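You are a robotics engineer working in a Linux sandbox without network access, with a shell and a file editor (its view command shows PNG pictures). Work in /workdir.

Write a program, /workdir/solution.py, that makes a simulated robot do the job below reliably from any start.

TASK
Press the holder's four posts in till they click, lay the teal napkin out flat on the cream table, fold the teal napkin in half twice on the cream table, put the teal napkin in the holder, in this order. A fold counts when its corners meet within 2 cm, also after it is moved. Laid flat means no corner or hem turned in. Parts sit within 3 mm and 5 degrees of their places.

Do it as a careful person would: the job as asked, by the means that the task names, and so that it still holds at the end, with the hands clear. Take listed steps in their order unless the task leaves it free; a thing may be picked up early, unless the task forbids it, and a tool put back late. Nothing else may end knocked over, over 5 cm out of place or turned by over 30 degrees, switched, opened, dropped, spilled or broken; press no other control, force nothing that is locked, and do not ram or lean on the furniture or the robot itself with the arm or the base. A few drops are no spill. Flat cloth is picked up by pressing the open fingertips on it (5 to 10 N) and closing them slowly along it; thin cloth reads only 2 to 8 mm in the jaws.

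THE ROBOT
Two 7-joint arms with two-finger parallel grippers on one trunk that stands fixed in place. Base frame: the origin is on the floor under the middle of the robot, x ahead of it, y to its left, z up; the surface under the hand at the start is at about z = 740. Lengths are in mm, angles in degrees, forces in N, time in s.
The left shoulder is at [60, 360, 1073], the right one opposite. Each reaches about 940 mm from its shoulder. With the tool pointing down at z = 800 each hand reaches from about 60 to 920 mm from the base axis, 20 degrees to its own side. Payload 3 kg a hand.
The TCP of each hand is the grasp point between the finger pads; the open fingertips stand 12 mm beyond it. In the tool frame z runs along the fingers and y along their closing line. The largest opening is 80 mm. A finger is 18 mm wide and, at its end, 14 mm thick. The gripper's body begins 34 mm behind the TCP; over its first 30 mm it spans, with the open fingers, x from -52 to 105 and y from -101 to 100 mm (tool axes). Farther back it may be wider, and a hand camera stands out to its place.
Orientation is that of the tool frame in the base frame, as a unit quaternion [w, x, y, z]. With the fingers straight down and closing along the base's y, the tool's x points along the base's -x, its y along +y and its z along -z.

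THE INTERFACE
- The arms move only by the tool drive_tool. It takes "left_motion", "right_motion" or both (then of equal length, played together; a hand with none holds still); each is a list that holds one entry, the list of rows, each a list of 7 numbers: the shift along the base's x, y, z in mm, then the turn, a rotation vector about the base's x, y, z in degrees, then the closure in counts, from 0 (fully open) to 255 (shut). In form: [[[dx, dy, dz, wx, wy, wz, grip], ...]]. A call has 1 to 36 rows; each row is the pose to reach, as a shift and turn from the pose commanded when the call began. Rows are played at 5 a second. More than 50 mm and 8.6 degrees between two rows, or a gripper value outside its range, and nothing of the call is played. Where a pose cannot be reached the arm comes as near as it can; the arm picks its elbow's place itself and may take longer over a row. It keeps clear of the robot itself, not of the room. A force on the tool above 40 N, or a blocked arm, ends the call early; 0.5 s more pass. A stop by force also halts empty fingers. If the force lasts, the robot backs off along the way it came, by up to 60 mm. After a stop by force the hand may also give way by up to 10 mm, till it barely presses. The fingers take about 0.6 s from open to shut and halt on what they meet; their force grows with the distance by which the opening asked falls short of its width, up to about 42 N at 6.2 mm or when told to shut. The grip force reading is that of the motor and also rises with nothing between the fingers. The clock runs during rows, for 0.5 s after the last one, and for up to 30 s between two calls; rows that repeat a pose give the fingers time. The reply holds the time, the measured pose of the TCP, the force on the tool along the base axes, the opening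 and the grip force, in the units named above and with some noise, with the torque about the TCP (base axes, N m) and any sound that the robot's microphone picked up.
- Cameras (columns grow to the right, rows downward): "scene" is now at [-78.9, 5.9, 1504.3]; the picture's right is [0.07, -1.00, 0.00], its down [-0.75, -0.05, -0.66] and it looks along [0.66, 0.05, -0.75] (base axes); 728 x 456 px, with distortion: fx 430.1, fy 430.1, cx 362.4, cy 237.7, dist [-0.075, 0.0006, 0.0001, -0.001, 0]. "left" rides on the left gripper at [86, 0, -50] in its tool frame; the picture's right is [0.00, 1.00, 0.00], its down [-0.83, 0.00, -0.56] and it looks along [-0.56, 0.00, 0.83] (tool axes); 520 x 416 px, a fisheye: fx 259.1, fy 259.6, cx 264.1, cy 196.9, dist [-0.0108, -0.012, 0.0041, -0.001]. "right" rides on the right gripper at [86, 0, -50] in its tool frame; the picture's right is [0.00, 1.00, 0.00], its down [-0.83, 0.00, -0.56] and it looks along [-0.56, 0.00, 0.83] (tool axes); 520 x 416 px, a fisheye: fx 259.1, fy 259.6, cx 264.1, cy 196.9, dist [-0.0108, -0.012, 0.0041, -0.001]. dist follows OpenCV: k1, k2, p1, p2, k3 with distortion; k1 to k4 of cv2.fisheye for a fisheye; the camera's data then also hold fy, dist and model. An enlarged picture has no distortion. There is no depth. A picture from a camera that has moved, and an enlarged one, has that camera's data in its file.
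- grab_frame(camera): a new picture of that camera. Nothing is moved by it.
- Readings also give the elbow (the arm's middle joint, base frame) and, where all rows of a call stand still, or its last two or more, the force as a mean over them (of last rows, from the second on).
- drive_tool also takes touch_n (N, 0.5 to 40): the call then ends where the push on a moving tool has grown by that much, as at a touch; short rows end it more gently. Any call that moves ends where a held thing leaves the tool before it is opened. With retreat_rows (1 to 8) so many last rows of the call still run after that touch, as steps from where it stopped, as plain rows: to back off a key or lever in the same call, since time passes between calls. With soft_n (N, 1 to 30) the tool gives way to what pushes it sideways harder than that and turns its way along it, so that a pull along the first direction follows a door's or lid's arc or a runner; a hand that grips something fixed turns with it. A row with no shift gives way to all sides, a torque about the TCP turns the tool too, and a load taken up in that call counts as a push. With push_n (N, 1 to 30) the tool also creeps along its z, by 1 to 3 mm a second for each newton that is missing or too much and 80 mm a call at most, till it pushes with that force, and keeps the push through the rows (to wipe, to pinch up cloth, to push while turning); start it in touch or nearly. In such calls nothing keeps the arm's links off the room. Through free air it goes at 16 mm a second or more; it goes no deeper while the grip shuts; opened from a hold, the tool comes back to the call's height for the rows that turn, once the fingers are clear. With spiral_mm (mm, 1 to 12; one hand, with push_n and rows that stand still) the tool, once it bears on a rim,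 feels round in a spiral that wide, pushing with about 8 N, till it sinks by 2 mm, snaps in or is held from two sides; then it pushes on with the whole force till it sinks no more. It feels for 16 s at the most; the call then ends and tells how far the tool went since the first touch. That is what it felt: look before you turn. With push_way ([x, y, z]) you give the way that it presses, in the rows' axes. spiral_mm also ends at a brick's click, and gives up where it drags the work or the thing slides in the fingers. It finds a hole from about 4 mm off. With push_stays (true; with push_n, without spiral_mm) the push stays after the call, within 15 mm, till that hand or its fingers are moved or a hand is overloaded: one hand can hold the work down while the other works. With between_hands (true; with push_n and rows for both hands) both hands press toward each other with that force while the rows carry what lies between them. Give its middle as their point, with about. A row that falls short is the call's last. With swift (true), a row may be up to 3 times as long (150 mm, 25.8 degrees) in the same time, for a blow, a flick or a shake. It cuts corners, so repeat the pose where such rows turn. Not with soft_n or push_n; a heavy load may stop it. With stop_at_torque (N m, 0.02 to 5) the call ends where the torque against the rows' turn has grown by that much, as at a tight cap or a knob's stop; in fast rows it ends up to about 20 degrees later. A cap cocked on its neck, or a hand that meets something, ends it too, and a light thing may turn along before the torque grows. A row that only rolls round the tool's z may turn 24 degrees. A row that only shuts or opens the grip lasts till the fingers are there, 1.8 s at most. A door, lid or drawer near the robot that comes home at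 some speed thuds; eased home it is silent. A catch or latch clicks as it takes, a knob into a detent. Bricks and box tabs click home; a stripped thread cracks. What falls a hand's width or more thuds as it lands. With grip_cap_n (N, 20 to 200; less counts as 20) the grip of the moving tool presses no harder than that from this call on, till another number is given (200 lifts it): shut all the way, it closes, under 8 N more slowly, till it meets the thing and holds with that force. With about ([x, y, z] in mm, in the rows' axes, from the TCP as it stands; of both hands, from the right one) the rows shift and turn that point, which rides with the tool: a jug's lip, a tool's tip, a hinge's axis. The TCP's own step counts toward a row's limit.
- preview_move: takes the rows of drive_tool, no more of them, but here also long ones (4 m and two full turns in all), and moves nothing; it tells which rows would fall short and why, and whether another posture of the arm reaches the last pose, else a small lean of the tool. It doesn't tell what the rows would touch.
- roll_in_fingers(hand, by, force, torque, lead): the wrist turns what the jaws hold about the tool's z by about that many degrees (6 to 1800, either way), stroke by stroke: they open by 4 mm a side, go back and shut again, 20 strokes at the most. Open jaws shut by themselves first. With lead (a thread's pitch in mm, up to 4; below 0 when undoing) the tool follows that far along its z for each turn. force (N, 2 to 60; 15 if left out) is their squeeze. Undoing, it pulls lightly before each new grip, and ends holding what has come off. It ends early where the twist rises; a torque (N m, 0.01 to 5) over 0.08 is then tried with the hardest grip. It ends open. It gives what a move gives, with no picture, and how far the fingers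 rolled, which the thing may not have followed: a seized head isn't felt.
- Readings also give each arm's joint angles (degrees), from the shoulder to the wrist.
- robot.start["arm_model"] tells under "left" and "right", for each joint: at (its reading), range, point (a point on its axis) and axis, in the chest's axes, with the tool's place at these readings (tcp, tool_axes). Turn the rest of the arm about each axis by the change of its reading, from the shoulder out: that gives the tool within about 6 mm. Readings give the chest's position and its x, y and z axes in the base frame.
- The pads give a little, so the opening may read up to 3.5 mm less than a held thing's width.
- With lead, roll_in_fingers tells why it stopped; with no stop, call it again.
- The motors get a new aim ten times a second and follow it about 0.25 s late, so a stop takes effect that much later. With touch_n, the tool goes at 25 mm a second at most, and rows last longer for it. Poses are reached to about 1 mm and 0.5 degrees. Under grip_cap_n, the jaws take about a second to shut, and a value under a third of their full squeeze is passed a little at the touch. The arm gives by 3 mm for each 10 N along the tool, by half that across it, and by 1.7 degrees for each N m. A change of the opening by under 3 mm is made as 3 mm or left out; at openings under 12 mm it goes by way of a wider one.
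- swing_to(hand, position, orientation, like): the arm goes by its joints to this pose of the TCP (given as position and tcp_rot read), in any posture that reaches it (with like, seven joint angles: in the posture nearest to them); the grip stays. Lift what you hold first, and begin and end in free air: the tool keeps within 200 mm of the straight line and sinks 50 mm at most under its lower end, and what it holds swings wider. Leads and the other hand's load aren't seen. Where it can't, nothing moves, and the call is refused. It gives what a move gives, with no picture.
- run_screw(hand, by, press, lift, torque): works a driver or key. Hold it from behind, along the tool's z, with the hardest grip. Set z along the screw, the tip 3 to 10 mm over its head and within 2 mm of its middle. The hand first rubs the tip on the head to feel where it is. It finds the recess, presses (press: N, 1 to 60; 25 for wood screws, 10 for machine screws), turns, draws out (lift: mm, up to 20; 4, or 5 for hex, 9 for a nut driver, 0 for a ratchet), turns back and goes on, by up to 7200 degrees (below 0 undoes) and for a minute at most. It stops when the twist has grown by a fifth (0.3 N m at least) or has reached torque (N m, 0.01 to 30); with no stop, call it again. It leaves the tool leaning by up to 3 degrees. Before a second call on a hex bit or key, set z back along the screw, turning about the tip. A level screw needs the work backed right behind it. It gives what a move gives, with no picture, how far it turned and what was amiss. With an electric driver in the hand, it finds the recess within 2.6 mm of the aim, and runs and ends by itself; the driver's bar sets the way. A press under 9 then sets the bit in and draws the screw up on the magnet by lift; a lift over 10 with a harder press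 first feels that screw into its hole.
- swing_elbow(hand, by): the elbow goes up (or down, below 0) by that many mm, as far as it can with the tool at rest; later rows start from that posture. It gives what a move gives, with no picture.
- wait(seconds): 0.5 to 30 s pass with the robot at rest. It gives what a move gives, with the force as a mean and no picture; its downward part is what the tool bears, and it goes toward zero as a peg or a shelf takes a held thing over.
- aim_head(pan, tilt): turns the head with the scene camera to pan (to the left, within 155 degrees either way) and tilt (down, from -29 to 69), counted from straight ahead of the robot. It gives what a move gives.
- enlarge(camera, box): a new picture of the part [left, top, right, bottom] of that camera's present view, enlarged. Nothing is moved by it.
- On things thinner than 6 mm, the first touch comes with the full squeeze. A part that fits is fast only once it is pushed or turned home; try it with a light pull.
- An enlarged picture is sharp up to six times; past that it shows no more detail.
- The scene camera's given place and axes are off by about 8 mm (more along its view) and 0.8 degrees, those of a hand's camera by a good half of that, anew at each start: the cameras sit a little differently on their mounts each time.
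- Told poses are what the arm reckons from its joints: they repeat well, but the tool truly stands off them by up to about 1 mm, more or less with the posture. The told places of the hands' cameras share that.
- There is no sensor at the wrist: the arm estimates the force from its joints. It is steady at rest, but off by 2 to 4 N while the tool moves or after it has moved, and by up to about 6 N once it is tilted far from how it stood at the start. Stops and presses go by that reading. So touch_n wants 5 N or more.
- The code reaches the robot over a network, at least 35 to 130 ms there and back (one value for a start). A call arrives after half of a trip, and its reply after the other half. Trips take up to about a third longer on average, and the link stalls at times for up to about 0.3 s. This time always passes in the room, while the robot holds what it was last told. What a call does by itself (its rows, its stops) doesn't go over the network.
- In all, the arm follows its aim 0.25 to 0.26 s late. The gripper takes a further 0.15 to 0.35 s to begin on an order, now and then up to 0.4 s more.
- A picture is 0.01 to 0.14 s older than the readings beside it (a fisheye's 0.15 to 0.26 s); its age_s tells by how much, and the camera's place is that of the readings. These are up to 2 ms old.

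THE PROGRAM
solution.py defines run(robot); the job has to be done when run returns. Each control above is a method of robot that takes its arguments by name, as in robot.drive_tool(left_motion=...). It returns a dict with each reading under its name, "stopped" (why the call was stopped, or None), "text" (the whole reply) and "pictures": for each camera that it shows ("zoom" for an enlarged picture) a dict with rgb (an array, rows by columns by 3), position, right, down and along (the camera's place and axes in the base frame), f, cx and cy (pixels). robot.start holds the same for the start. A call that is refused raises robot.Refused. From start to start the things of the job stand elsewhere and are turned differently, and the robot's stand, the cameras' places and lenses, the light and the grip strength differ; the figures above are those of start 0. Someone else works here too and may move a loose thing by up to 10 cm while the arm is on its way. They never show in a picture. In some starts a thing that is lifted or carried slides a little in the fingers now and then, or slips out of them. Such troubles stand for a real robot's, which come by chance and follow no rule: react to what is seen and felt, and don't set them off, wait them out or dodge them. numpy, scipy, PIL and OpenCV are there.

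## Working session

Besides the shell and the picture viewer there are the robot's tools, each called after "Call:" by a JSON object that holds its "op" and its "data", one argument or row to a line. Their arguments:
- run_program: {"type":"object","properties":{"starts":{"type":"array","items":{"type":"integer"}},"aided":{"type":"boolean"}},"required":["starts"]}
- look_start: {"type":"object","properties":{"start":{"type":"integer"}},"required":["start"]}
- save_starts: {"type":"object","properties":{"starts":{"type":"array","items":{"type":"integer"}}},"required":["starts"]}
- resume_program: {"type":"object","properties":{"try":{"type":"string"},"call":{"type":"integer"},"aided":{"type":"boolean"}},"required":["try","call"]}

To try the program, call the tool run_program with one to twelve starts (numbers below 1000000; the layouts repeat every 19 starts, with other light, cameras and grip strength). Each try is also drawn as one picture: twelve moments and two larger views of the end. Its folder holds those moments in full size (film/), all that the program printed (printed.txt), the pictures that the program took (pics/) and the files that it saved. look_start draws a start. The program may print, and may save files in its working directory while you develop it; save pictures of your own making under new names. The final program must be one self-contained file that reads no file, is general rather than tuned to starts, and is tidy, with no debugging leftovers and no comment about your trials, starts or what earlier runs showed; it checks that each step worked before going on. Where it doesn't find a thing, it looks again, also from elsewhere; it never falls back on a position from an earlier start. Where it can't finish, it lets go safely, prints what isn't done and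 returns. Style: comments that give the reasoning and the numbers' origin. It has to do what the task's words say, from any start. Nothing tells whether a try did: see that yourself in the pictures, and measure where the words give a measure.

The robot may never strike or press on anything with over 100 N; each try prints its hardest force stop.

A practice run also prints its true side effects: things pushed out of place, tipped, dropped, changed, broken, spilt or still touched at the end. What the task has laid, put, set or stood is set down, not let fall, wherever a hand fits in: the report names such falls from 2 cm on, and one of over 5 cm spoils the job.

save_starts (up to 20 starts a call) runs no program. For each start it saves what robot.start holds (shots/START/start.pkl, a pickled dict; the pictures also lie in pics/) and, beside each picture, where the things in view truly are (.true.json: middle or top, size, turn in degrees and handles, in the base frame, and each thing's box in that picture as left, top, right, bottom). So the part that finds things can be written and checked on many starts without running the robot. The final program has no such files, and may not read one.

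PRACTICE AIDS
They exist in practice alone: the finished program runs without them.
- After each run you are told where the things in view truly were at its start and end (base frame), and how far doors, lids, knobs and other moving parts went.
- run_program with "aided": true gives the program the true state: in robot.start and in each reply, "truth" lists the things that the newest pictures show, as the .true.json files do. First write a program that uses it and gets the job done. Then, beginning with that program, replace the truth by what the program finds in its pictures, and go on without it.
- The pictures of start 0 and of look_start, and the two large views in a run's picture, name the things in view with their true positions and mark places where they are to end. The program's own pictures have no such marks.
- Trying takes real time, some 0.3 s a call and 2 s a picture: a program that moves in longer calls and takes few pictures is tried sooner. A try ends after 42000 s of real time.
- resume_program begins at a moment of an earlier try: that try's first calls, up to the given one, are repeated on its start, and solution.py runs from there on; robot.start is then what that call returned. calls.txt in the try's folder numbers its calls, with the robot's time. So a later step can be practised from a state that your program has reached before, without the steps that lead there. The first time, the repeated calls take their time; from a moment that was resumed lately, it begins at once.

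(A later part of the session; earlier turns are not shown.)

```bash
cd /workdir; cat src/z6.py src/z6h.py src/z7.py; cat src/lg.sh; cat src/sheet.py; cat src/build.py; ls runs; ls /tmp/*.py
```

```text
def see(room,tag):
    room.park()
    v=room.look_closely(placed(rectangle(620,640),(room.x0,room.y0,0)))
    chart=Chart(room.table,np.array([345.,495.]),1.5)
    o=Outline(v,room.cream['scene'],chart,np.ones(chart.shape,bool))
    keep(room,tag,v)
    log('SEE',tag,'area',round(o.area/1000,1),devtruth(room.rig,'teal napkin'),'t',room.rig.now['time_s'])
    return o,nap(room.rig)
def zone(room):
    low=placed(rectangle(270,270),room.holder)[:,1].max(); high=placed(rectangle(*BLOCK_SIZE),room.block)[:,1].min()
    room.y0=min(low+270,max((low+high)/2,high-225)); room.near=room.table[0]-345
    room.far=min(60+math.sqrt(765**2-(room.y0-160+360)**2),780); room.x0=room.far-150

def tip_drop(t): t=math.radians(abs(t)); return TIP*math.cos(t)+9*math.sin(t)

def crease_pinch(room,hands,a,b,jaws=44,push=7):
    rig=room.rig; u=unit(a-b); poses={}
    for h,p in zip(HANDS,(a,b)):
        yaw=angle_of(-SIDE[h]*u); mid=bearing(h,p)+np.mean(ROLL_RANGE[h]); yaw=mid+wrap(yaw-mid)
        poses[h]=next(q for q in (tilted(at(p,TABLE_Z+tip_drop(t)),yaw,t) for t in (0,-15,-28,12)) if hands.clear(h,q))
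    r=rig.follow({h:[p.at_height(950),p.moved(25*UP)] for h,p in poses.items()},opening=jaws,rest=1)
    rig.go({h:p.moved(9*UP) for h,p in poses.items()},speed=40)
    rig.set_jaws(HANDS,jaws,rest=3,push_n=push,push_way=STRAIGHT_DOWN)
    f=[rig.force(h)[2] for h in HANDS]; now={h:rig.pose(h) for h in HANDS}
    rig.set_jaws(HANDS,0,rows=8,push_n=push,push_way=STRAIGHT_DOWN)
    rig.go({h:rig.pose(h).moved(15*UP) for h in HANDS},speed=60)
    log(' pinch',poses,now,f,'w',[rig.width(h) for h in HANDS])
    return all(rig.width(h)>0.9 for h in HANDS)
def lay_fold(room,centre,ang,L=187):
    """ang: direction of travel"""
    rig=room.rig; d=heading(ang); P={h:rig.pose(h) for h in HANDS}; v=P['left'].p[:2]-P['right'].p[:2]; gap=np.linalg.norm(v)
    u=left_of(d); u=u if u@v>0 else -u; turn=wrap(angle_of(u)-angle_of(v))
    def both(s,z,f=1):
        c=centre+s*d; uu=heading(angle_of(v)+f*turn)
        return {h:Pose(at(c+SIDE[h]*uu*gap/2,z),P[h].yaw+f*turn) for h in HANDS}
    def via(way,**k): rig.follow({h:[w[h] for w in way] for h in HANDS},**k)
    top=TOUCH_Z+L+20
    via([{h:p.at_height(top) for h,p in P.items()}],speed=120,rest=1)
    via([both(-80,top,.33),both(-140,top,.67),both(-170,top)],speed=120,rest=4); log(' hang',[rig.pose(h) for h in HANDS],devtruth(rig,'teal napkin')); rig.look('left'); rig.look('scene')
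    via([both(-150,top-35),both(30,TOUCH_Z+35),both(L/2-20,TOUCH_Z+8)],speed=110,rest=1); rig.look('left')
    now={h:rig.pose(h) for h in HANDS}; ts=list(np.linspace(0,1,6)[1:])+[1]
    rig.play({h:[(now[h].moved(at(d*22*t,0)),44*t) for t in ts] for h in HANDS})
    rig.go({h:rig.pose(h).moved(at(d*10,60)) for h in HANDS},speed=80)
def run(robot):
    room=Room(robot); hands=Hands(room); rig=room.rig; restore(room); zone(room)
    C=corners(rig)[:,:2]; s=sorted(C,key=lambda c:-c[1]); a,b=(s[0]+s[1])/2,(s[2]+s[3])/2; u=unit(a-b)
    if not crease_pinch(room,hands,a-7*u,b+7*u): return
    lay_fold(room,np.array([580.,90]),45)
    o,n=see(room,'fold1')
    box=cv2.minAreaRect(o.points.astype(np.float32)); c=np.array(box[0]); w=min(box[1]); u=heading(box[2] if box[1][0]<box[1][1] else box[2]+90); u=u*np.sign(u[1]); log(box)
    if crease_pinch(room,hands,c+u*(w/2-8),c-u*(w/2-8)):
        lay_fold(room,np.array([580.,70]),0)
    see(room,'fold2')
def see(room,tag):
    room.park()
    v=room.look_closely(placed(rectangle(620,640),(room.x0,room.y0,0)))
    chart=Chart(room.table,np.array([345.,495.]),1.5)
    o=Outline(v,room.cream['scene'],chart,np.ones(chart.shape,bool))
    keep(room,tag,v)
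    log('SEE',tag,'area',round(o.area/1000,1),devtruth(room.rig,'teal napkin'),'t',room.rig.now['time_s'])
    return o,nap(room.rig)
def zone(room):
    low=placed(rectangle(270,270),room.holder)[:,1].max(); high=placed(rectangle(*BLOCK_SIZE),room.block)[:,1].min()
    room.y0=min(low+270,max((low+high)/2,high-225)); room.near=room.table[0]-345
    room.far=min(60+math.sqrt(765**2-(room.y0-160+360)**2),780); room.x0=room.far-150

def tip_drop(t): t=math.radians(abs(t)); return TIP*math.cos(t)+9*math.sin(t)

def crease_pinch(room,hands,a,b,jaws=44,push=7):
    rig=room.rig; u=unit(a-b); poses={}
    for h,p in zip(HANDS,(a,b)):
        yaw=angle_of(-SIDE[h]*u); mid=bearing(h,p)+np.mean(ROLL_RANGE[h]); yaw=mid+wrap(yaw-mid)
        poses[h]=next(q for q in (tilted(at(p,TABLE_Z+tip_drop(t)),yaw,t) for t in (0,-15,-28,12)) if hands.clear(h,q))
    r=rig.follow({h:[p.at_height(950),p.moved(25*UP)] for h,p in poses.items()},opening=jaws,rest=1)
    rig.go({h:p.moved(9*UP) for h,p in poses.items()},speed=40)
    for _ in range(4):
        rig.set_jaws(HANDS,jaws,rest=4,push_n=push,push_way=STRAIGHT_DOWN)
        if min(rig.force(h)[2] for h in HANDS)>0.75*push: break
    f=[rig.force(h)[2] for h in HANDS]; now={h:rig.pose(h) for h in HANDS}
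    rig.set_jaws(HANDS,0,rows=8,push_n=push,push_way=STRAIGHT_DOWN)
    rig.go({h:rig.pose(h).moved(15*UP) for h in HANDS},speed=60)
    log(' pinch',push,jaws,[now[h].p[2] for h in HANDS],f,'w',[rig.width(h) for h in HANDS])
    return all(rig.width(h)>0.9 for h in HANDS)
def lay_fold(room,centre,ang,L=187):
    """ang: direction of travel"""
    rig=room.rig; d=heading(ang); P={h:rig.pose(h) for h in HANDS}; v=P['left'].p[:2]-P['right'].p[:2]; gap=np.linalg.norm(v)
    u=left_of(d); u=u if u@v>0 else -u; turn=wrap(angle_of(u)-angle_of(v))
    def both(s,z,f=1):
        c=centre+s*d; uu=heading(angle_of(v)+f*turn)
        return {h:Pose(at(c+SIDE[h]*uu*gap/2,z),P[h].yaw+f*turn) for h in HANDS}
    def via(way,**k): rig.follow({h:[w[h] for w in way] for h in HANDS},**k)
    top=TOUCH_Z+L+20
    via([{h:p.at_height(top) for h,p in P.items()}],speed=120,rest=1)
    via([both(-80,top,.33),both(-140,top,.67),both(-170,top)],speed=120,rest=4); log(' hang',[rig.pose(h) for h in HANDS],devtruth(rig,'teal napkin')); rig.look('left'); rig.look('scene')
    via([both(-150,top-35),both(30,TOUCH_Z+35),both(L/2-20,TOUCH_Z+8)],speed=110,rest=1); rig.look('left')
    now={h:rig.pose(h) for h in HANDS}; ts=list(np.linspace(0,1,6)[1:])+[1]
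    rig.play({h:[(now[h].moved(at(d*22*t,0)),44*t) for t in ts] for h in HANDS})
    rig.go({h:rig.pose(h).moved(at(d*10,60)) for h in HANDS},speed=80)
def see(room,tag):
    room.park()
    v=room.look_closely(placed(rectangle(620,640),(room.x0,room.y0,0)))
    chart=Chart(room.table,np.array([345.,495.]),1.5)
    o=Outline(v,room.cream['scene'],chart,np.ones(chart.shape,bool))
    keep(room,tag,v)
    log('SEE',tag,'area',round(o.area/1000,1),devtruth(room.rig,'teal napkin'),'t',room.rig.now['time_s'])
    return o,nap(room.rig)
def zone(room):
    low=placed(rectangle(270,270),room.holder)[:,1].max(); high=placed(rectangle(*BLOCK_SIZE),room.block)[:,1].min()
    room.y0=min(low+270,max((low+high)/2,high-225)); room.near=room.table[0]-345
    room.far=min(60+math.sqrt(765**2-(room.y0-160+360)**2),780); room.x0=room.far-150

def tip_drop(t): t=math.radians(abs(t)); return TIP*math.cos(t)+9*math.sin(t)

def crease_pinch(room,hands,a,b,jaws=44,push=7):
    rig=room.rig; u=unit(a-b); poses={}
    for h,p in zip(HANDS,(a,b)):
        yaw=angle_of(-SIDE[h]*u); mid=bearing(h,p)+np.mean(ROLL_RANGE[h]); yaw=mid+wrap(yaw-mid)
        poses[h]=next(q for q in (tilted(at(p,TABLE_Z+tip_drop(t)),yaw,t) for t in (0,-15,-28,12)) if hands.clear(h,q))
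    r=rig.follow({h:[p.at_height(950),p.moved(25*UP)] for h,p in poses.items()},opening=jaws,rest=1)
    rig.go({h:p.moved(9*UP) for h,p in poses.items()},speed=40)
    for _ in range(4):
        rig.set_jaws(HANDS,jaws,rest=4,push_n=push,push_way=STRAIGHT_DOWN)
        if min(rig.force(h)[2] for h in HANDS)>0.75*push: break
    f=[rig.force(h)[2] for h in HANDS]; now={h:rig.pose(h) for h in HANDS}
    rig.set_jaws(HANDS,0,rows=8,push_n=push,push_way=STRAIGHT_DOWN)
    rig.go({h:rig.pose(h).moved(15*UP) for h in HANDS},speed=60)
    log(' pinch',push,jaws,[now[h].p[2] for h in HANDS],f,'w',[rig.width(h) for h in HANDS])
    return all(rig.width(h)>0.9 for h in HANDS)
def lay_fold(room,centre,ang,L=187):
    """ang: direction of travel"""
    rig=room.rig; d=heading(ang); P={h:rig.pose(h) for h in HANDS}; v=P['left'].p[:2]-P['right'].p[:2]; gap=np.linalg.norm(v)
    u=left_of(d); u=u if u@v>0 else -u; turn=wrap(angle_of(u)-angle_of(v))
    def both(s,z,f=1):
        c=centre+s*d; uu=heading(angle_of(v)+f*turn)
        return {h:Pose(at(c+SIDE[h]*uu*gap/2,z),P[h].yaw+f*turn) for h in HANDS}
    def via(way,**k): rig.follow({h:[w[h] for w in way] for h in HANDS},**k)
    top=TOUCH_Z+L+20
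    via([{h:p.at_height(top) for h,p in P.items()}],speed=120,rest=1)
    via([both(-80,top,.33),both(-140,top,.67),both(-170,top)],speed=120,rest=4); log(' hang',[rig.pose(h) for h in HANDS],devtruth(rig,'teal napkin')); rig.look('left'); rig.look('scene')
    via([both(-150,top-35),both(30,TOUCH_Z+35),both(L/2-20,TOUCH_Z+8)],speed=110,rest=1); rig.look('left')
    now={h:rig.pose(h) for h in HANDS}; ts=list(np.linspace(0,1,6)[1:])+[1]
    rig.play({h:[(now[h].moved(at(d*22*t,0)),44*t) for t in ts] for h in HANDS})
    rig.go({h:rig.pose(h).moved(at(d*10,60)) for h in HANDS},speed=80)

def run(robot):
    room=Room(robot); hands=Hands(room); rig=room.rig; restore(room); zone(room)
    c=np.array([587.9,84.3]); u=heading(44.6); w=190
    for s,push,jaws,inset in [(-130,7,44,10),(120,10,44,10),(-65,15,44,10),(60,10,60,10),(0,10,44,22),(-130,22,44,12),(120,7,70,15)]:
        m=c+s*left_of(u)
        crease_pinch(room,hands,m+u*(w/2-inset),m-u*(w/2-inset),jaws,push); rig.look('right')
        rig.go({h:rig.pose(h).at_height(755) for h in HANDS},speed=60)
        rig.set_jaws(HANDS,jaws,rows=5); rig.go({h:rig.pose(h).at_height(800) for h in HANDS})
    see(room,'end')
#!/bin/bash
# usage: lg.sh RUNDIR [sed range | -N for tail] [width] [extra grep -v]
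f() { grep -v "ELBOW\|   holder \[\|mounts\|   block \[\|   post \[\|as was asked\|   bar \|   lying \[${4:+\|$4}" $1/log.txt | sed 's/; the commanded pose.*{/ {/; s/stopped in //; s/ lean \[ *-\?0\.[0-9]* *-\?0\.[0-9]* *\]//g; s/np.float64//g; s/array//g; s/\.0\b//g; s/  */ /g' | cut -c1-${3:-150}; }
if [[ $2 == -* ]]; then f "$@" | tail $2; else f "$@" | sed -n "${2:-1,40}p"; fi
import sys,glob,cv2,numpy as np,os
# usage: sheet.py runglob cols width [filters...]
run=sys.argv[1]; cols=int(sys.argv[2]); W=int(sys.argv[3]); flt=sys.argv[4:]
fs=[]
for d in sorted(glob.glob(f'/workdir/runs/{run}*') if '_start' not in run else glob.glob(f'/workdir/runs/{run}')):
    fs+=sorted(glob.glob(d+'/pics/*.png'))+sorted(f for f in glob.glob(d+'/*.png')+glob.glob(d+'/*/*.png')+glob.glob(d+'/*.jpg') if 'film' not in f and '/pics/' not in f)
fs=[f for f in fs if '/pics/000_' not in f]
def ok(f):
    b=os.path.basename(f)
    for x in flt:
        if '-' in x and x.replace('-','').isdigit():
            lo,hi=map(int,x.split('-')); n=b.split('_')[0]
            if n.isdigit() and lo<=int(n)<=hi and '/pics/' in f: return True
        elif x in b: return True
    return not flt
fs=[f for f in fs if ok(f)]
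ims=[cv2.imread(f) for f in fs]
A=float(os.environ.get('A',.8))
H=max(int(i.shape[0]*min(W/i.shape[1],W*A/i.shape[0])) for i in ims)+1
out=[]
for f,im in zip(fs,ims):
    s=min(W/im.shape[1],W*A/im.shape[0]); im=cv2.resize(im,None,fx=s,fy=s,interpolation=cv2.INTER_AREA)
    if '/pics/' in f: im=np.clip(255*(im/255.)**.75,0,255).astype(np.uint8)
    o=np.zeros((H,W,3),np.uint8); o[:im.shape[0],:im.shape[1]]=im[:H,:W]
    cv2.putText(o,f.split('/')[3].split('start')[-1]+':'+os.path.basename(f)[:-4],(3,14),0,.45,(0,255,255),1); out.append(o)
while len(out)%cols: out.append(out[0]*0)
cv2.imwrite('/workdir/v/a.png',np.vstack([np.hstack(out[k:k+cols]) for k in range(0,len(out),cols)]))
print(len(fs),'pictures')
import sys,glob,re
# usage: build.py main_file [final]
parts=sorted(glob.glob('/workdir/src/[a-y]_*.py'))+[f'/workdir/src/{sys.argv[1]}']
final='final' in sys.argv
if not final: parts.insert(-1,'/workdir/src/zdev.py')
out=[]
for p in parts:
    t=open(p).read()
    if final:
        t=re.sub(r'(?ms)^[ ]*# DEV<\n.*?^[ ]*# DEV>\n','',t)
        t=''.join(l for l in t.splitlines(True) if '# DEV' not in l)
    out.append(t.strip('\n')+'\n')
st=[a[6:] for a in sys.argv if a.startswith('state=')]
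if st:
    import base64; out.append('STATE=%r\n'%base64.b64encode(open(f'/workdir/runs/{st[0]}/state.pkl','rb').read()))
src='\n\n'.join(out)
src=re.sub(r'\n{4,}','\n\n\n',src)
compile(src,'solution.py','exec')
open('/workdir/solution.py','w').write(src)
print(len(src.splitlines()),'lines')
002_start1
003_start0
004_start0
005_start18
005_start5
005_start9
006_start0
006_start17
006_start18
006_start2
006_start24
006_start7
007_start0
007_start18
007_start24
007_start7
008_start7
009_start0
009_start18
009_start5
009_start7
010_start0
010_start1
010_start15
010_start16
010_start17
010_start18
010_start5
010_start7
011_start1
011_start15
011_start17
011_start32
011_start5
011_start7
012_start32
013_start1
013_start15
013_start32
013_start7
014_start15
015_start1
015_start13
015_start15
015_start17
015_start5
015_start7
016_start0
016_start11
016_start14
016_start16
016_start2
016_start4
016_start7
016_start9
017_start0
017_start11
017_start14
017_start16
017_start4
017_start7
018_start9
019_start9
020_start9
021_start9
022_start9
/tmp/bar.py
/tmp/ed.py
/tmp/ins.py
/tmp/lay.py
/tmp/lying.py
/tmp/pk.py
/tmp/seen.py
/tmp/sol_dev.py
/tmp/t1.py
/tmp/t2.py
/tmp/t3.py
/tmp/t4.py
/tmp/t5.py
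/tmp/t6.py
/tmp/vis.py
```

```bash
cd /workdir; cat src/d_posts.py
```

```text
# ---- Step 1: the posts ----

POST_HOLD = 41.0    # the TCP above a held post's foot: the post's top stays 6 mm under the palm
STRAIGHT_DOWN = [0.0, 0.0, -1.0]
SIGHT = 45.0        # with a held post's foot so high over a hole, the camera sees the hole past it
PECK = 4.0          # aiming so far under a rim presses on it with 13 N, as the arm gives 3 mm for 10 N
ENTERED = 3.2       # a foot that sinks so far is past the bevel of 2 mm; the catch is 10 mm down
# A hole takes a foot within 1 mm. Places to try, along and across the hand; a post can only swivel along it.
PECKS = ((-1.5, 0), (1.5, 0), (0, 1.3), (0, -1.3), (-3, 0), (3, 0))
LOOSE_SEEN = 0.5    # where no post is known to be: true ones score from 0.6, edges of other things under 0.5


class Posts:
    """Takes the posts from their block and presses them into the holder."""

    def __init__(self, room):
        self.room, self.rig = room, room.rig
        self.in_block = [0, 1, 2, 3] * 2    # seats that may hold a post, each to be tried twice
        self.loose = False                  # whether a post is out of the block and in no hand
        self.stood = None                   # where that post was stood, if it was
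        self.clicks = 0                     # the clicks heard before the present post
        self.offset = None                  # the TCP from a hole as seen, with the held post in it (hand's axes)

    def pose_over(self, hand, place, z, tilt=0.0, spare=0.0):
        """The pose that has a held post's foot at that place and height, or None."""
        return self.room.pose_at(hand, at(place, z + POST_HOLD), tilts=(tilt,), spare=spare)

    def lift(self, hand):
        self.rig.go({hand: self.rig.pose(hand).moved(22 * UP)}, speed=50)
        self.rig.go({hand: self.rig.pose(hand).at_height(TRAVEL_Z)})

    def crosswise(self, hand, pose):
        """That pose turned a quarter round the vertical, or None if the hand has no room for it."""
        return self.room.pose_at(hand, pose.p, pose.yaw, (90, -90), (pose.tilt,))

    def regrip_crosswise(self, hand, pose):
        """Lets go of the standing post and shuts on it from a quarter turn away, which centres it both ways."""
        pose = self.crosswise(hand, pose) or pose
        self.rig.set_jaws([hand], POST_JAWS, rows=3)
        self.rig.go({hand: pose}, speed=60, rest=1)
        self.room.settle(hand, pose)
        self.rig.set_jaws([hand], 0.0, rows=3)

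    def sight_hole(self, hand, pose):
        """Where the hand's camera puts the hole under that pose, or None."""
        self.room.travel(hand, pose.at_height(HOLDER_Z + POST_HOLD + SIGHT), rest=2)
        return find_hole(self.room.look(hand), pose.p[:2], 14.0)

    def take_from_block(self):
        """Takes the farthest post with the left hand, which may tilt for those close to its shoulder."""
        if not self.in_block:
            raise Trouble("a post is missing")
        self.room.sight_block()
        places = placed(SEATS, self.room.block)
        seat = max(self.in_block, key=lambda k: dist(places[k], SHOULDER["left"][:2]))
        # Within 55 degrees of crosswise, the fingers pass between the neighbours.
        pose = self.room.pose_at("left", at(places[seat], POST_FOOT_Z + POST_HOLD), wrap(self.room.block[2], 180),
                                 range(-55, 56, 5), (0, -10, -20, -30))
        if pose is None:
            raise Trouble("a post in the block is out of reach")
        self.in_block.remove(seat)
        if not self.room.grip_post("left", pose, POST_FOOT_Z):
            return None
        self.in_block = [k for k in self.in_block if k != seat]
        # The seat is a hole at the holder's height, and this is where the hand stands with the post in it.
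        # Measuring that takes out both the camera's error and the post's place in the jaws.
        pose = self.rig.pose("left")
        self.rig.go({"left": pose.moved(22 * UP)}, speed=50)
        hole = self.sight_hole("left", pose)
        self.offset = None if hole is None else placed(pose.p[:2] - hole, (0, 0, -pose.yaw))
        log("  seat offset", self.offset)  # DEV
        return "left"

    def take_upright(self, place, foot_z, hole):
        """Takes a post that stands free, if it can with a hand that reaches the hole."""
        for hand in sorted(HANDS, key=lambda h: not self.reached_by(h, hole)):
            pose = self.room.pose_at(hand, at(place, foot_z + POST_HOLD + 1), tilts=(0, 15, -20))
            if pose is not None:
                self.room.park([OTHER[hand]])
                if not self.room.grip_post(hand, pose, foot_z):
                    return None
                if foot_z == self.room.level_at(place):
                    self.regrip_crosswise(hand, self.rig.pose(hand))
                self.lift(hand)
                return hand
        return None

    def take_lying(self, post, level):
        """One hand takes a lying post by its foot and offers the ball to the other, which is returned."""
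        # The ball must point away from the camera, where the hand's body is short.
        grip = at(placed([12.0 - POST_LENGTH / 2, 0.0], post), level + TIP + 1.5)
        options = []
        for hand in HANDS:
            middle = bearing(hand, grip) + np.mean(ROLL_RANGE[hand])
            yaw = middle + wrap(post[2] - middle)
            pose = self.room.pose_at(hand, grip, yaw, range(-30, 31, 5), (0, 12, -15, -28))
            if pose is not None:
                options.append((abs(pose.yaw - yaw) + abs(pose.tilt), hand, pose))
        if not options:
            return None
        _, giver, pose = min(options, key=lambda option: option[0])
        taker = OTHER[giver]
        self.room.park([taker])
        pose = pose.moved(9 * abs(math.sin(math.radians(pose.tilt))) * UP)     # a tilted finger's corner dips
        self.room.travel(giver, pose.at_height(TRAVEL_Z), opening=POST_JAWS)
        self.rig.go({giver: pose.at_height(HOLDER_Z + 85)}, speed=100)     # the hand's body is over any post
        self.room.settle(giver, pose.at_height(HOLDER_Z + 85))
        self.rig.go({giver: pose}, touch_n=8)
        if self.rig.pose(giver).p[2] < pose.p[2] + 4:
            self.rig.set_jaws([giver], 0.0, rows=3)
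        log("  lying grip", giver, pose, self.rig.pose(giver), self.rig.width(giver))  # DEV
        if not self.room.holds_post(giver):
            self.room.let_go_post(giver)
            return None
        self.lift(giver)
        # Each hand leans by 45 degrees, and their jaws cross, so that the second pair sets the post straight.
        toward = np.array([0.0, -SIDE[giver]])
        offer = tilted(at((self.room.table[0] - 100, 0.0), 930.0), angle_of(toward), pose.tilt + 45)
        if not self.room.travel(giver, Pose(offer.p, offer.yaw, pose.tilt * toward)):
            return giver
        self.rig.go({giver: offer}, rest=1)
        self.room.settle(giver, offer)
        along, under = unit(at(toward, 1)), unit(at(toward, -1))
        take = Pose(offer.p + (pose.p[2] - level - POST_RADIUS) * under + (POST_HOLD + 5 - 12) * along, 0.0, -45 * toward)
        self.rig.go({taker: take.moved(90 * along)}, opening=POST_JAWS)
        self.room.settle(taker, take.moved(90 * along))
        self.rig.go({taker: take}, speed=60, rest=1)
        self.room.settle(taker, take)
        self.rig.set_jaws([taker], 0.0, rows=3)
        log("  handover", offer, take, self.rig.pose(taker), self.rig.width(giver), self.rig.width(taker), self.rig.force(taker))  # DEV
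        holder = taker if self.room.holds_post(taker) else giver
        self.rig.set_jaws([OTHER[holder]], POST_JAWS)
        self.rig.go({giver: offer.moved(-70 * along), taker: take.moved(70 * along)})
        self.rig.go({h: Pose(self.rig.pose(h).p + [0, 80 * SIDE[h], 0], self.rig.pose(h).yaw) for h in HANDS})
        self.room.park([OTHER[holder]])
        return holder

    def views_of_table(self):
        """The head's view, and then the hands' views behind what hides things from it."""
        table = self.room.table
        self.room.park()
        yield "scene", self.room.look_closely(placed(rectangle(*TABLE_SIZE), table))
        for hand in HANDS:
            for spot in ((120, 300), (120, 60), (-150, 250)):
                self.room.park([OTHER[hand]])
                place = within_reach(hand, placed(spot * np.array([1, SIDE[hand]]), table), 720.0)
                pose = self.room.pose_at(hand, at(place, 1000.0), tilts=(0, -20))
                if pose is not None and self.room.travel(hand, pose, rest=1):
                    yield hand, self.room.look(hand)

    def examine(self, view, bar):
        """A close look at a patch of beech: (score, lying or not, pose or place, height of what bears it), or None."""
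        room = self.room
        # Seen from its side, a lying post shows which end is the ball, and an upright one shows as such.
        hand = min(HANDS, key=lambda h: abs(dist(bar[:2], SHOULDER[h][:2]) - 550))
        side = bearing(hand, bar) + wrap(bar[2] + 90 - bearing(hand, bar), 180)
        pose = room.pose_at(hand, at(within_reach(hand, bar, 760.0), HOLDER_Z + 120), side, tilts=(0, -20))
        room.park([OTHER[hand]])
        if pose is None or not room.travel(hand, pose, rest=1):
            return None
        close, cream, holes, fits = room.look(hand), room.cream[hand], placed(HOLES, room.holder), []
        for level in (TABLE_Z, HOLDER_Z):
            middle = view.on_level(view.project(at(bar, TABLE_Z + 12)), level + POST_RADIUS)[0]
            post, score = find_lying_post(close, cream, np.r_[middle, bar[2]], level)
            if room.level_at(post) == level:
                fits.append((score, True, post, level))
            for z in (level,) if level == TABLE_Z else (level, level - 10):     # on the holder or in a hole
                place, score = find_upright_post(close, cream, middle + 25 * unit(view.eye[:2] - middle), z, 24.0)
                nearest = min(range(4), key=lambda k: dist(place, holes[k]))
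                if dist(place, holes[nearest]) < 25 and nearest in room.seated:
                    continue
                if room.level_at(place) == level and (dist(place, holes[nearest]) < 5) == (z < level):
                    fits.append((score, False, place, z))
        log("  examine", bar, fits, devtruth(self.rig, "beech post"))  # DEV
        return max(fits, key=lambda fit: fit[0], default=None)

    def take_loose(self, hole):
        """Takes the post that was stood for the other hand, or seeks one that has fallen or been moved."""
        stood, self.stood, self.offset = self.stood, None, None
        if stood is not None:
            return self.take_upright(stood, TABLE_Z, hole)
        room = self.room
        self.rig.wait(6)    # a fallen post rolls on for some seconds
        room.refind_holder()
        room.refind_block()
        stake = [at(p, z) for p in rectangle(16, 16) for z in (HOLDER_Z, POST_FOOT_Z + POST_LENGTH + 2)]
        known = [stake + at(placed(HOLES[k], room.holder), 0) for k in room.seated]
        known += [stake + at(placed(SEATS[k], room.block), 0) for k in set(self.in_block)]
        known += [np.array([at(p, z) for p in placed(rectangle(*BLOCK_SIZE), room.block) for z in (TABLE_Z, BLOCK_Z)])]
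        for camera, view in self.views_of_table():
            for _ in range(2):
                bar = find_beech_bar(view, room.cream[camera], room.table, known)
                if bar is None:
                    break
                score, lying, post, level = self.examine(view, bar) or (0, None, None, None)
                if score > LOOSE_SEEN:
                    return self.take_lying(post, level) if lying else self.take_upright(post, level, hole)
                known.append(np.array([at(p, TABLE_Z + 12) for p in placed(rectangle(60, 12), bar)]))
        # It is not on the table, so it may have dropped back into its seat.
        self.loose, self.in_block = False, self.in_block + [k for k in range(4) if k not in self.in_block]
        return None

    def relay_spot(self):
        """Open table that both hands reach, where a post can stand while the hands change."""
        chart = Chart(self.room.table, np.array([360.0, 510.0]), 5.0)
        teal = self.room.teal_on_table(self.room.look("scene"), "scene", chart)
        space = ndimage.distance_transform_edt(self.room.free_table(chart) & ~teal) * chart.step
        places = chart.grid(0)[..., :2]
        for hand in HANDS:
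            radius = np.linalg.norm(places - SHOULDER[hand][:2], axis=-1)
            space[(radius > 740) | (radius < 350)] = 0
        score = np.minimum(space, 80) - 0.02 * np.linalg.norm(places - self.room.holder[:2], axis=-1)
        return places[np.unravel_index(score.argmax(), score.shape)]

    def push_down(self, hand, force):
        """Pushes straight down with shut jaws till the hand sinks no more, and returns the TCP's height."""
        for _ in range(5):
            self.rig.set_jaws([hand], 0.0, rest=4, push_n=force, push_way=STRAIGHT_DOWN)
            log("  push", force, self.rig.pose(hand), self.rig.force(hand), "t", self.rig.now["time_s"])  # DEV
            if self.rig.force(hand)[2] > 0.8 * force:
                break
        return self.rig.pose(hand).p[2]

    def peck(self, hand, pose):
        """Sets the held post down at that pose, lets it sink if it will, and returns the TCP's height.

        Rubbing it along, or pressing for long, would swivel it in the jaws.
        """
        over = pose.moved(3 * UP)
        self.rig.follow({hand: [self.rig.pose(hand).at_height(over.p[2] + PECK), over]}, speed=40, rest=1)
        self.room.settle(hand, over)
        aim = over.p[2]
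        for step in (3 + PECK, 2.5, 2.5):
            self.rig.go({hand: self.rig.pose(hand).moved(-step * UP)}, speed=15)
            aim -= step
            if self.rig.pose(hand).p[2] - aim > 0.8 * PECK:
                break
        log("  peck", pose, self.rig.pose(hand).p, self.rig.force(hand), "t", self.rig.now["time_s"])  # DEV
        return self.rig.pose(hand).p[2]

    def bear(self, hand, pose):
        """Lowers the held post onto what it should just touch at that pose, and returns the TCP's height.

        It feels its way from 30 mm up, since the post may have slid down in the fingers.
        """
        self.rig.go({hand: pose.moved(30 * UP)}, rest=1)
        for _ in range(3):
            if not self.rig.go({hand: pose.moved(5 * UP)}, touch_n=7)["stopped"]:
                break
            level = self.rig.pose(hand).p[2]
            if self.peck(hand, pose.at_height(level)) > level - ENTERED:    # else the touch was a false one
                return self.rig.pose(hand).p[2]
        return self.peck(hand, pose)

    def stand(self, hand):
        """Stands the held post on open table and leaves it."""
        spot = self.relay_spot()
        pose = self.pose_over(hand, spot, TABLE_Z, self.rig.pose(hand).tilt) or self.pose_over(hand, spot, TABLE_Z)
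        self.room.travel(hand, pose.moved(30 * UP))
        if self.room.holds_post(hand):
            self.bear(hand, pose)
            self.stood = spot
        self.room.let_go_post(hand)

    def aim(self, hand, pose):
        """The pose that has the held post's foot at the mouth of the hole near that pose, or None."""
        for _ in range(2):      # the second look is from straight above it, as at the block
            hole = self.sight_hole(hand, pose)
            if hole is None:
                return None
            pose = Pose(at(hole, pose.p[2]), pose.yaw, pose.lean)
        offset, turned = self.offset, self.crosswise(hand, pose)
        if offset is None:
            # The camera's error turns with the hand, so a second look from a quarter turn away shows it.
            other = turned and self.sight_hole(hand, turned)
            swing = np.array([placed(np.eye(2), (0, 0, p.yaw)).T for p in (pose, turned or pose)])
            offset = np.zeros(2) if other is None else np.linalg.solve(swing[0] - swing[1], other - hole)
        log("  aim", hand, hole, offset, self.offset is None, [t for t in devtruth(self.rig, "beech post") if t[0][2] > 800], self.rig.pose(hand))  # DEV
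        return Pose(at(placed(offset, (*hole, pose.yaw)), pose.p[2]), pose.yaw, pose.lean)

    def set_in(self, hand, pose):
        """Feels for the hole round that pose; True once the foot has gone in."""
        rim = self.bear(hand, pose)
        if rim < pose.p[2] - ENTERED:
            return True
        for spot in PECKS:
            if self.clicked() or not self.room.holds_post(hand):
                break
            if self.peck(hand, Pose(at(placed(spot, (*pose.p[:2], pose.yaw)), rim), pose.yaw, pose.lean)) < rim - ENTERED:
                return True
        return False

    def clicked(self):
        """Whether a catch has been heard to take since the last post was seated."""
        return self.rig.clicks > self.clicks

    def press_home(self, hand):
        """Presses the post that has entered a hole till it clicks."""
        for _ in range(3):
            if self.clicked() or not self.room.holds_post(hand):
                return
            self.push_down(hand, 12)    # down to the catch
            grip = self.rig.pose(hand)
            if self.clicked():
                return
            # The hard push goes on the ball: in a grip the post would jam, as the arm gives sideways.
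            home = Pose(at(grip.p, POST_FOOT_Z + POST_LENGTH + TIP), grip.yaw)
            self.rig.set_jaws([hand], POST_JAWS, rows=3)
            self.rig.follow({hand: [grip.at_height(home.p[2] + 16), home.moved(16 * UP)]}, speed=100)
            self.rig.set_jaws([hand], 0.0)
            self.rig.go({hand: home.moved(-3 * UP)}, touch_n=7)
            if self.rig.pose(hand).p[2] > home.p[2] - 2:    # else there is no post under the fingers
                self.push_down(hand, 30)
            self.rig.go({hand: home.moved(16 * UP)}, speed=100)
            if not self.clicked():      # it is wedged aslant
                self.rig.set_jaws([hand], POST_JAWS)
                self.rig.go({hand: grip}, touch_n=8)
                self.regrip_crosswise(hand, self.rig.pose(hand))

    def insert(self, hand, hole):
        """Presses the held post into that hole; True once it has clicked."""
        self.clicks = self.rig.clicks
        for _ in range(2):
            pose = self.pose_over(hand, placed(HOLES[hole], self.room.holder), HOLDER_Z, self.rig.pose(hand).tilt)
            if pose is None or not self.room.holds_post(hand):
                return False
            pose = self.aim(hand, pose)
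            if pose is None:
                self.room.refind_holder()
                continue
            if self.room.holds_post(hand) and self.set_in(hand, pose):
                self.press_home(hand)
            if self.clicked():
                self.room.let_go_post(hand)
                self.room.seated.add(hole)
            else:
                self.lift(hand)
            break
        return self.clicked()

    def reached_by(self, hand, hole, tilt=0.0):
        place = placed(HOLES[hole], self.room.holder)
        return all(self.pose_over(hand, place, HOLDER_Z + lift, t, spare=5.0) for lift in (0, 60) for t in (0.0, tilt))

    def next_hole(self):
        """An empty hole within reach; if there is none, the holder is drawn nearer."""
        for _ in range(3):
            empty = sorted(set(range(4)) - self.room.seated,
                           key=lambda k: -dist(placed(HOLES[k], self.room.holder), SHOULDER["left"][:2]))
            for hand in HANDS:
                for hole in empty:
                    if self.reached_by(hand, hole):
                        return hole
            # 620 mm from the shoulder, every hole lies within the 765 that a hand reaches upright.
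            self.room.slide_holder(np.r_[within_reach("right", self.room.holder, 620.0), self.room.holder[2]], 20, 20)
        raise Trouble("a hole of the holder is out of reach")

    def run(self):
        for _ in range(20):     # a post takes one round, two if it changes hands, more if it slips
            hole = self.next_hole()
            hand = self.take_loose(hole) if self.loose else self.take_from_block()
            if hand is None:
                continue
            self.loose = not (self.reached_by(hand, hole, self.rig.pose(hand).tilt) and self.insert(hand, hole))
            if len(self.room.seated) == 4:
                return
            if self.loose and self.room.holds_post(hand):
                self.stand(hand)
            if not self.loose and hand == "right":
                self.room.park([hand])
        raise Trouble("a post would not go in")
```

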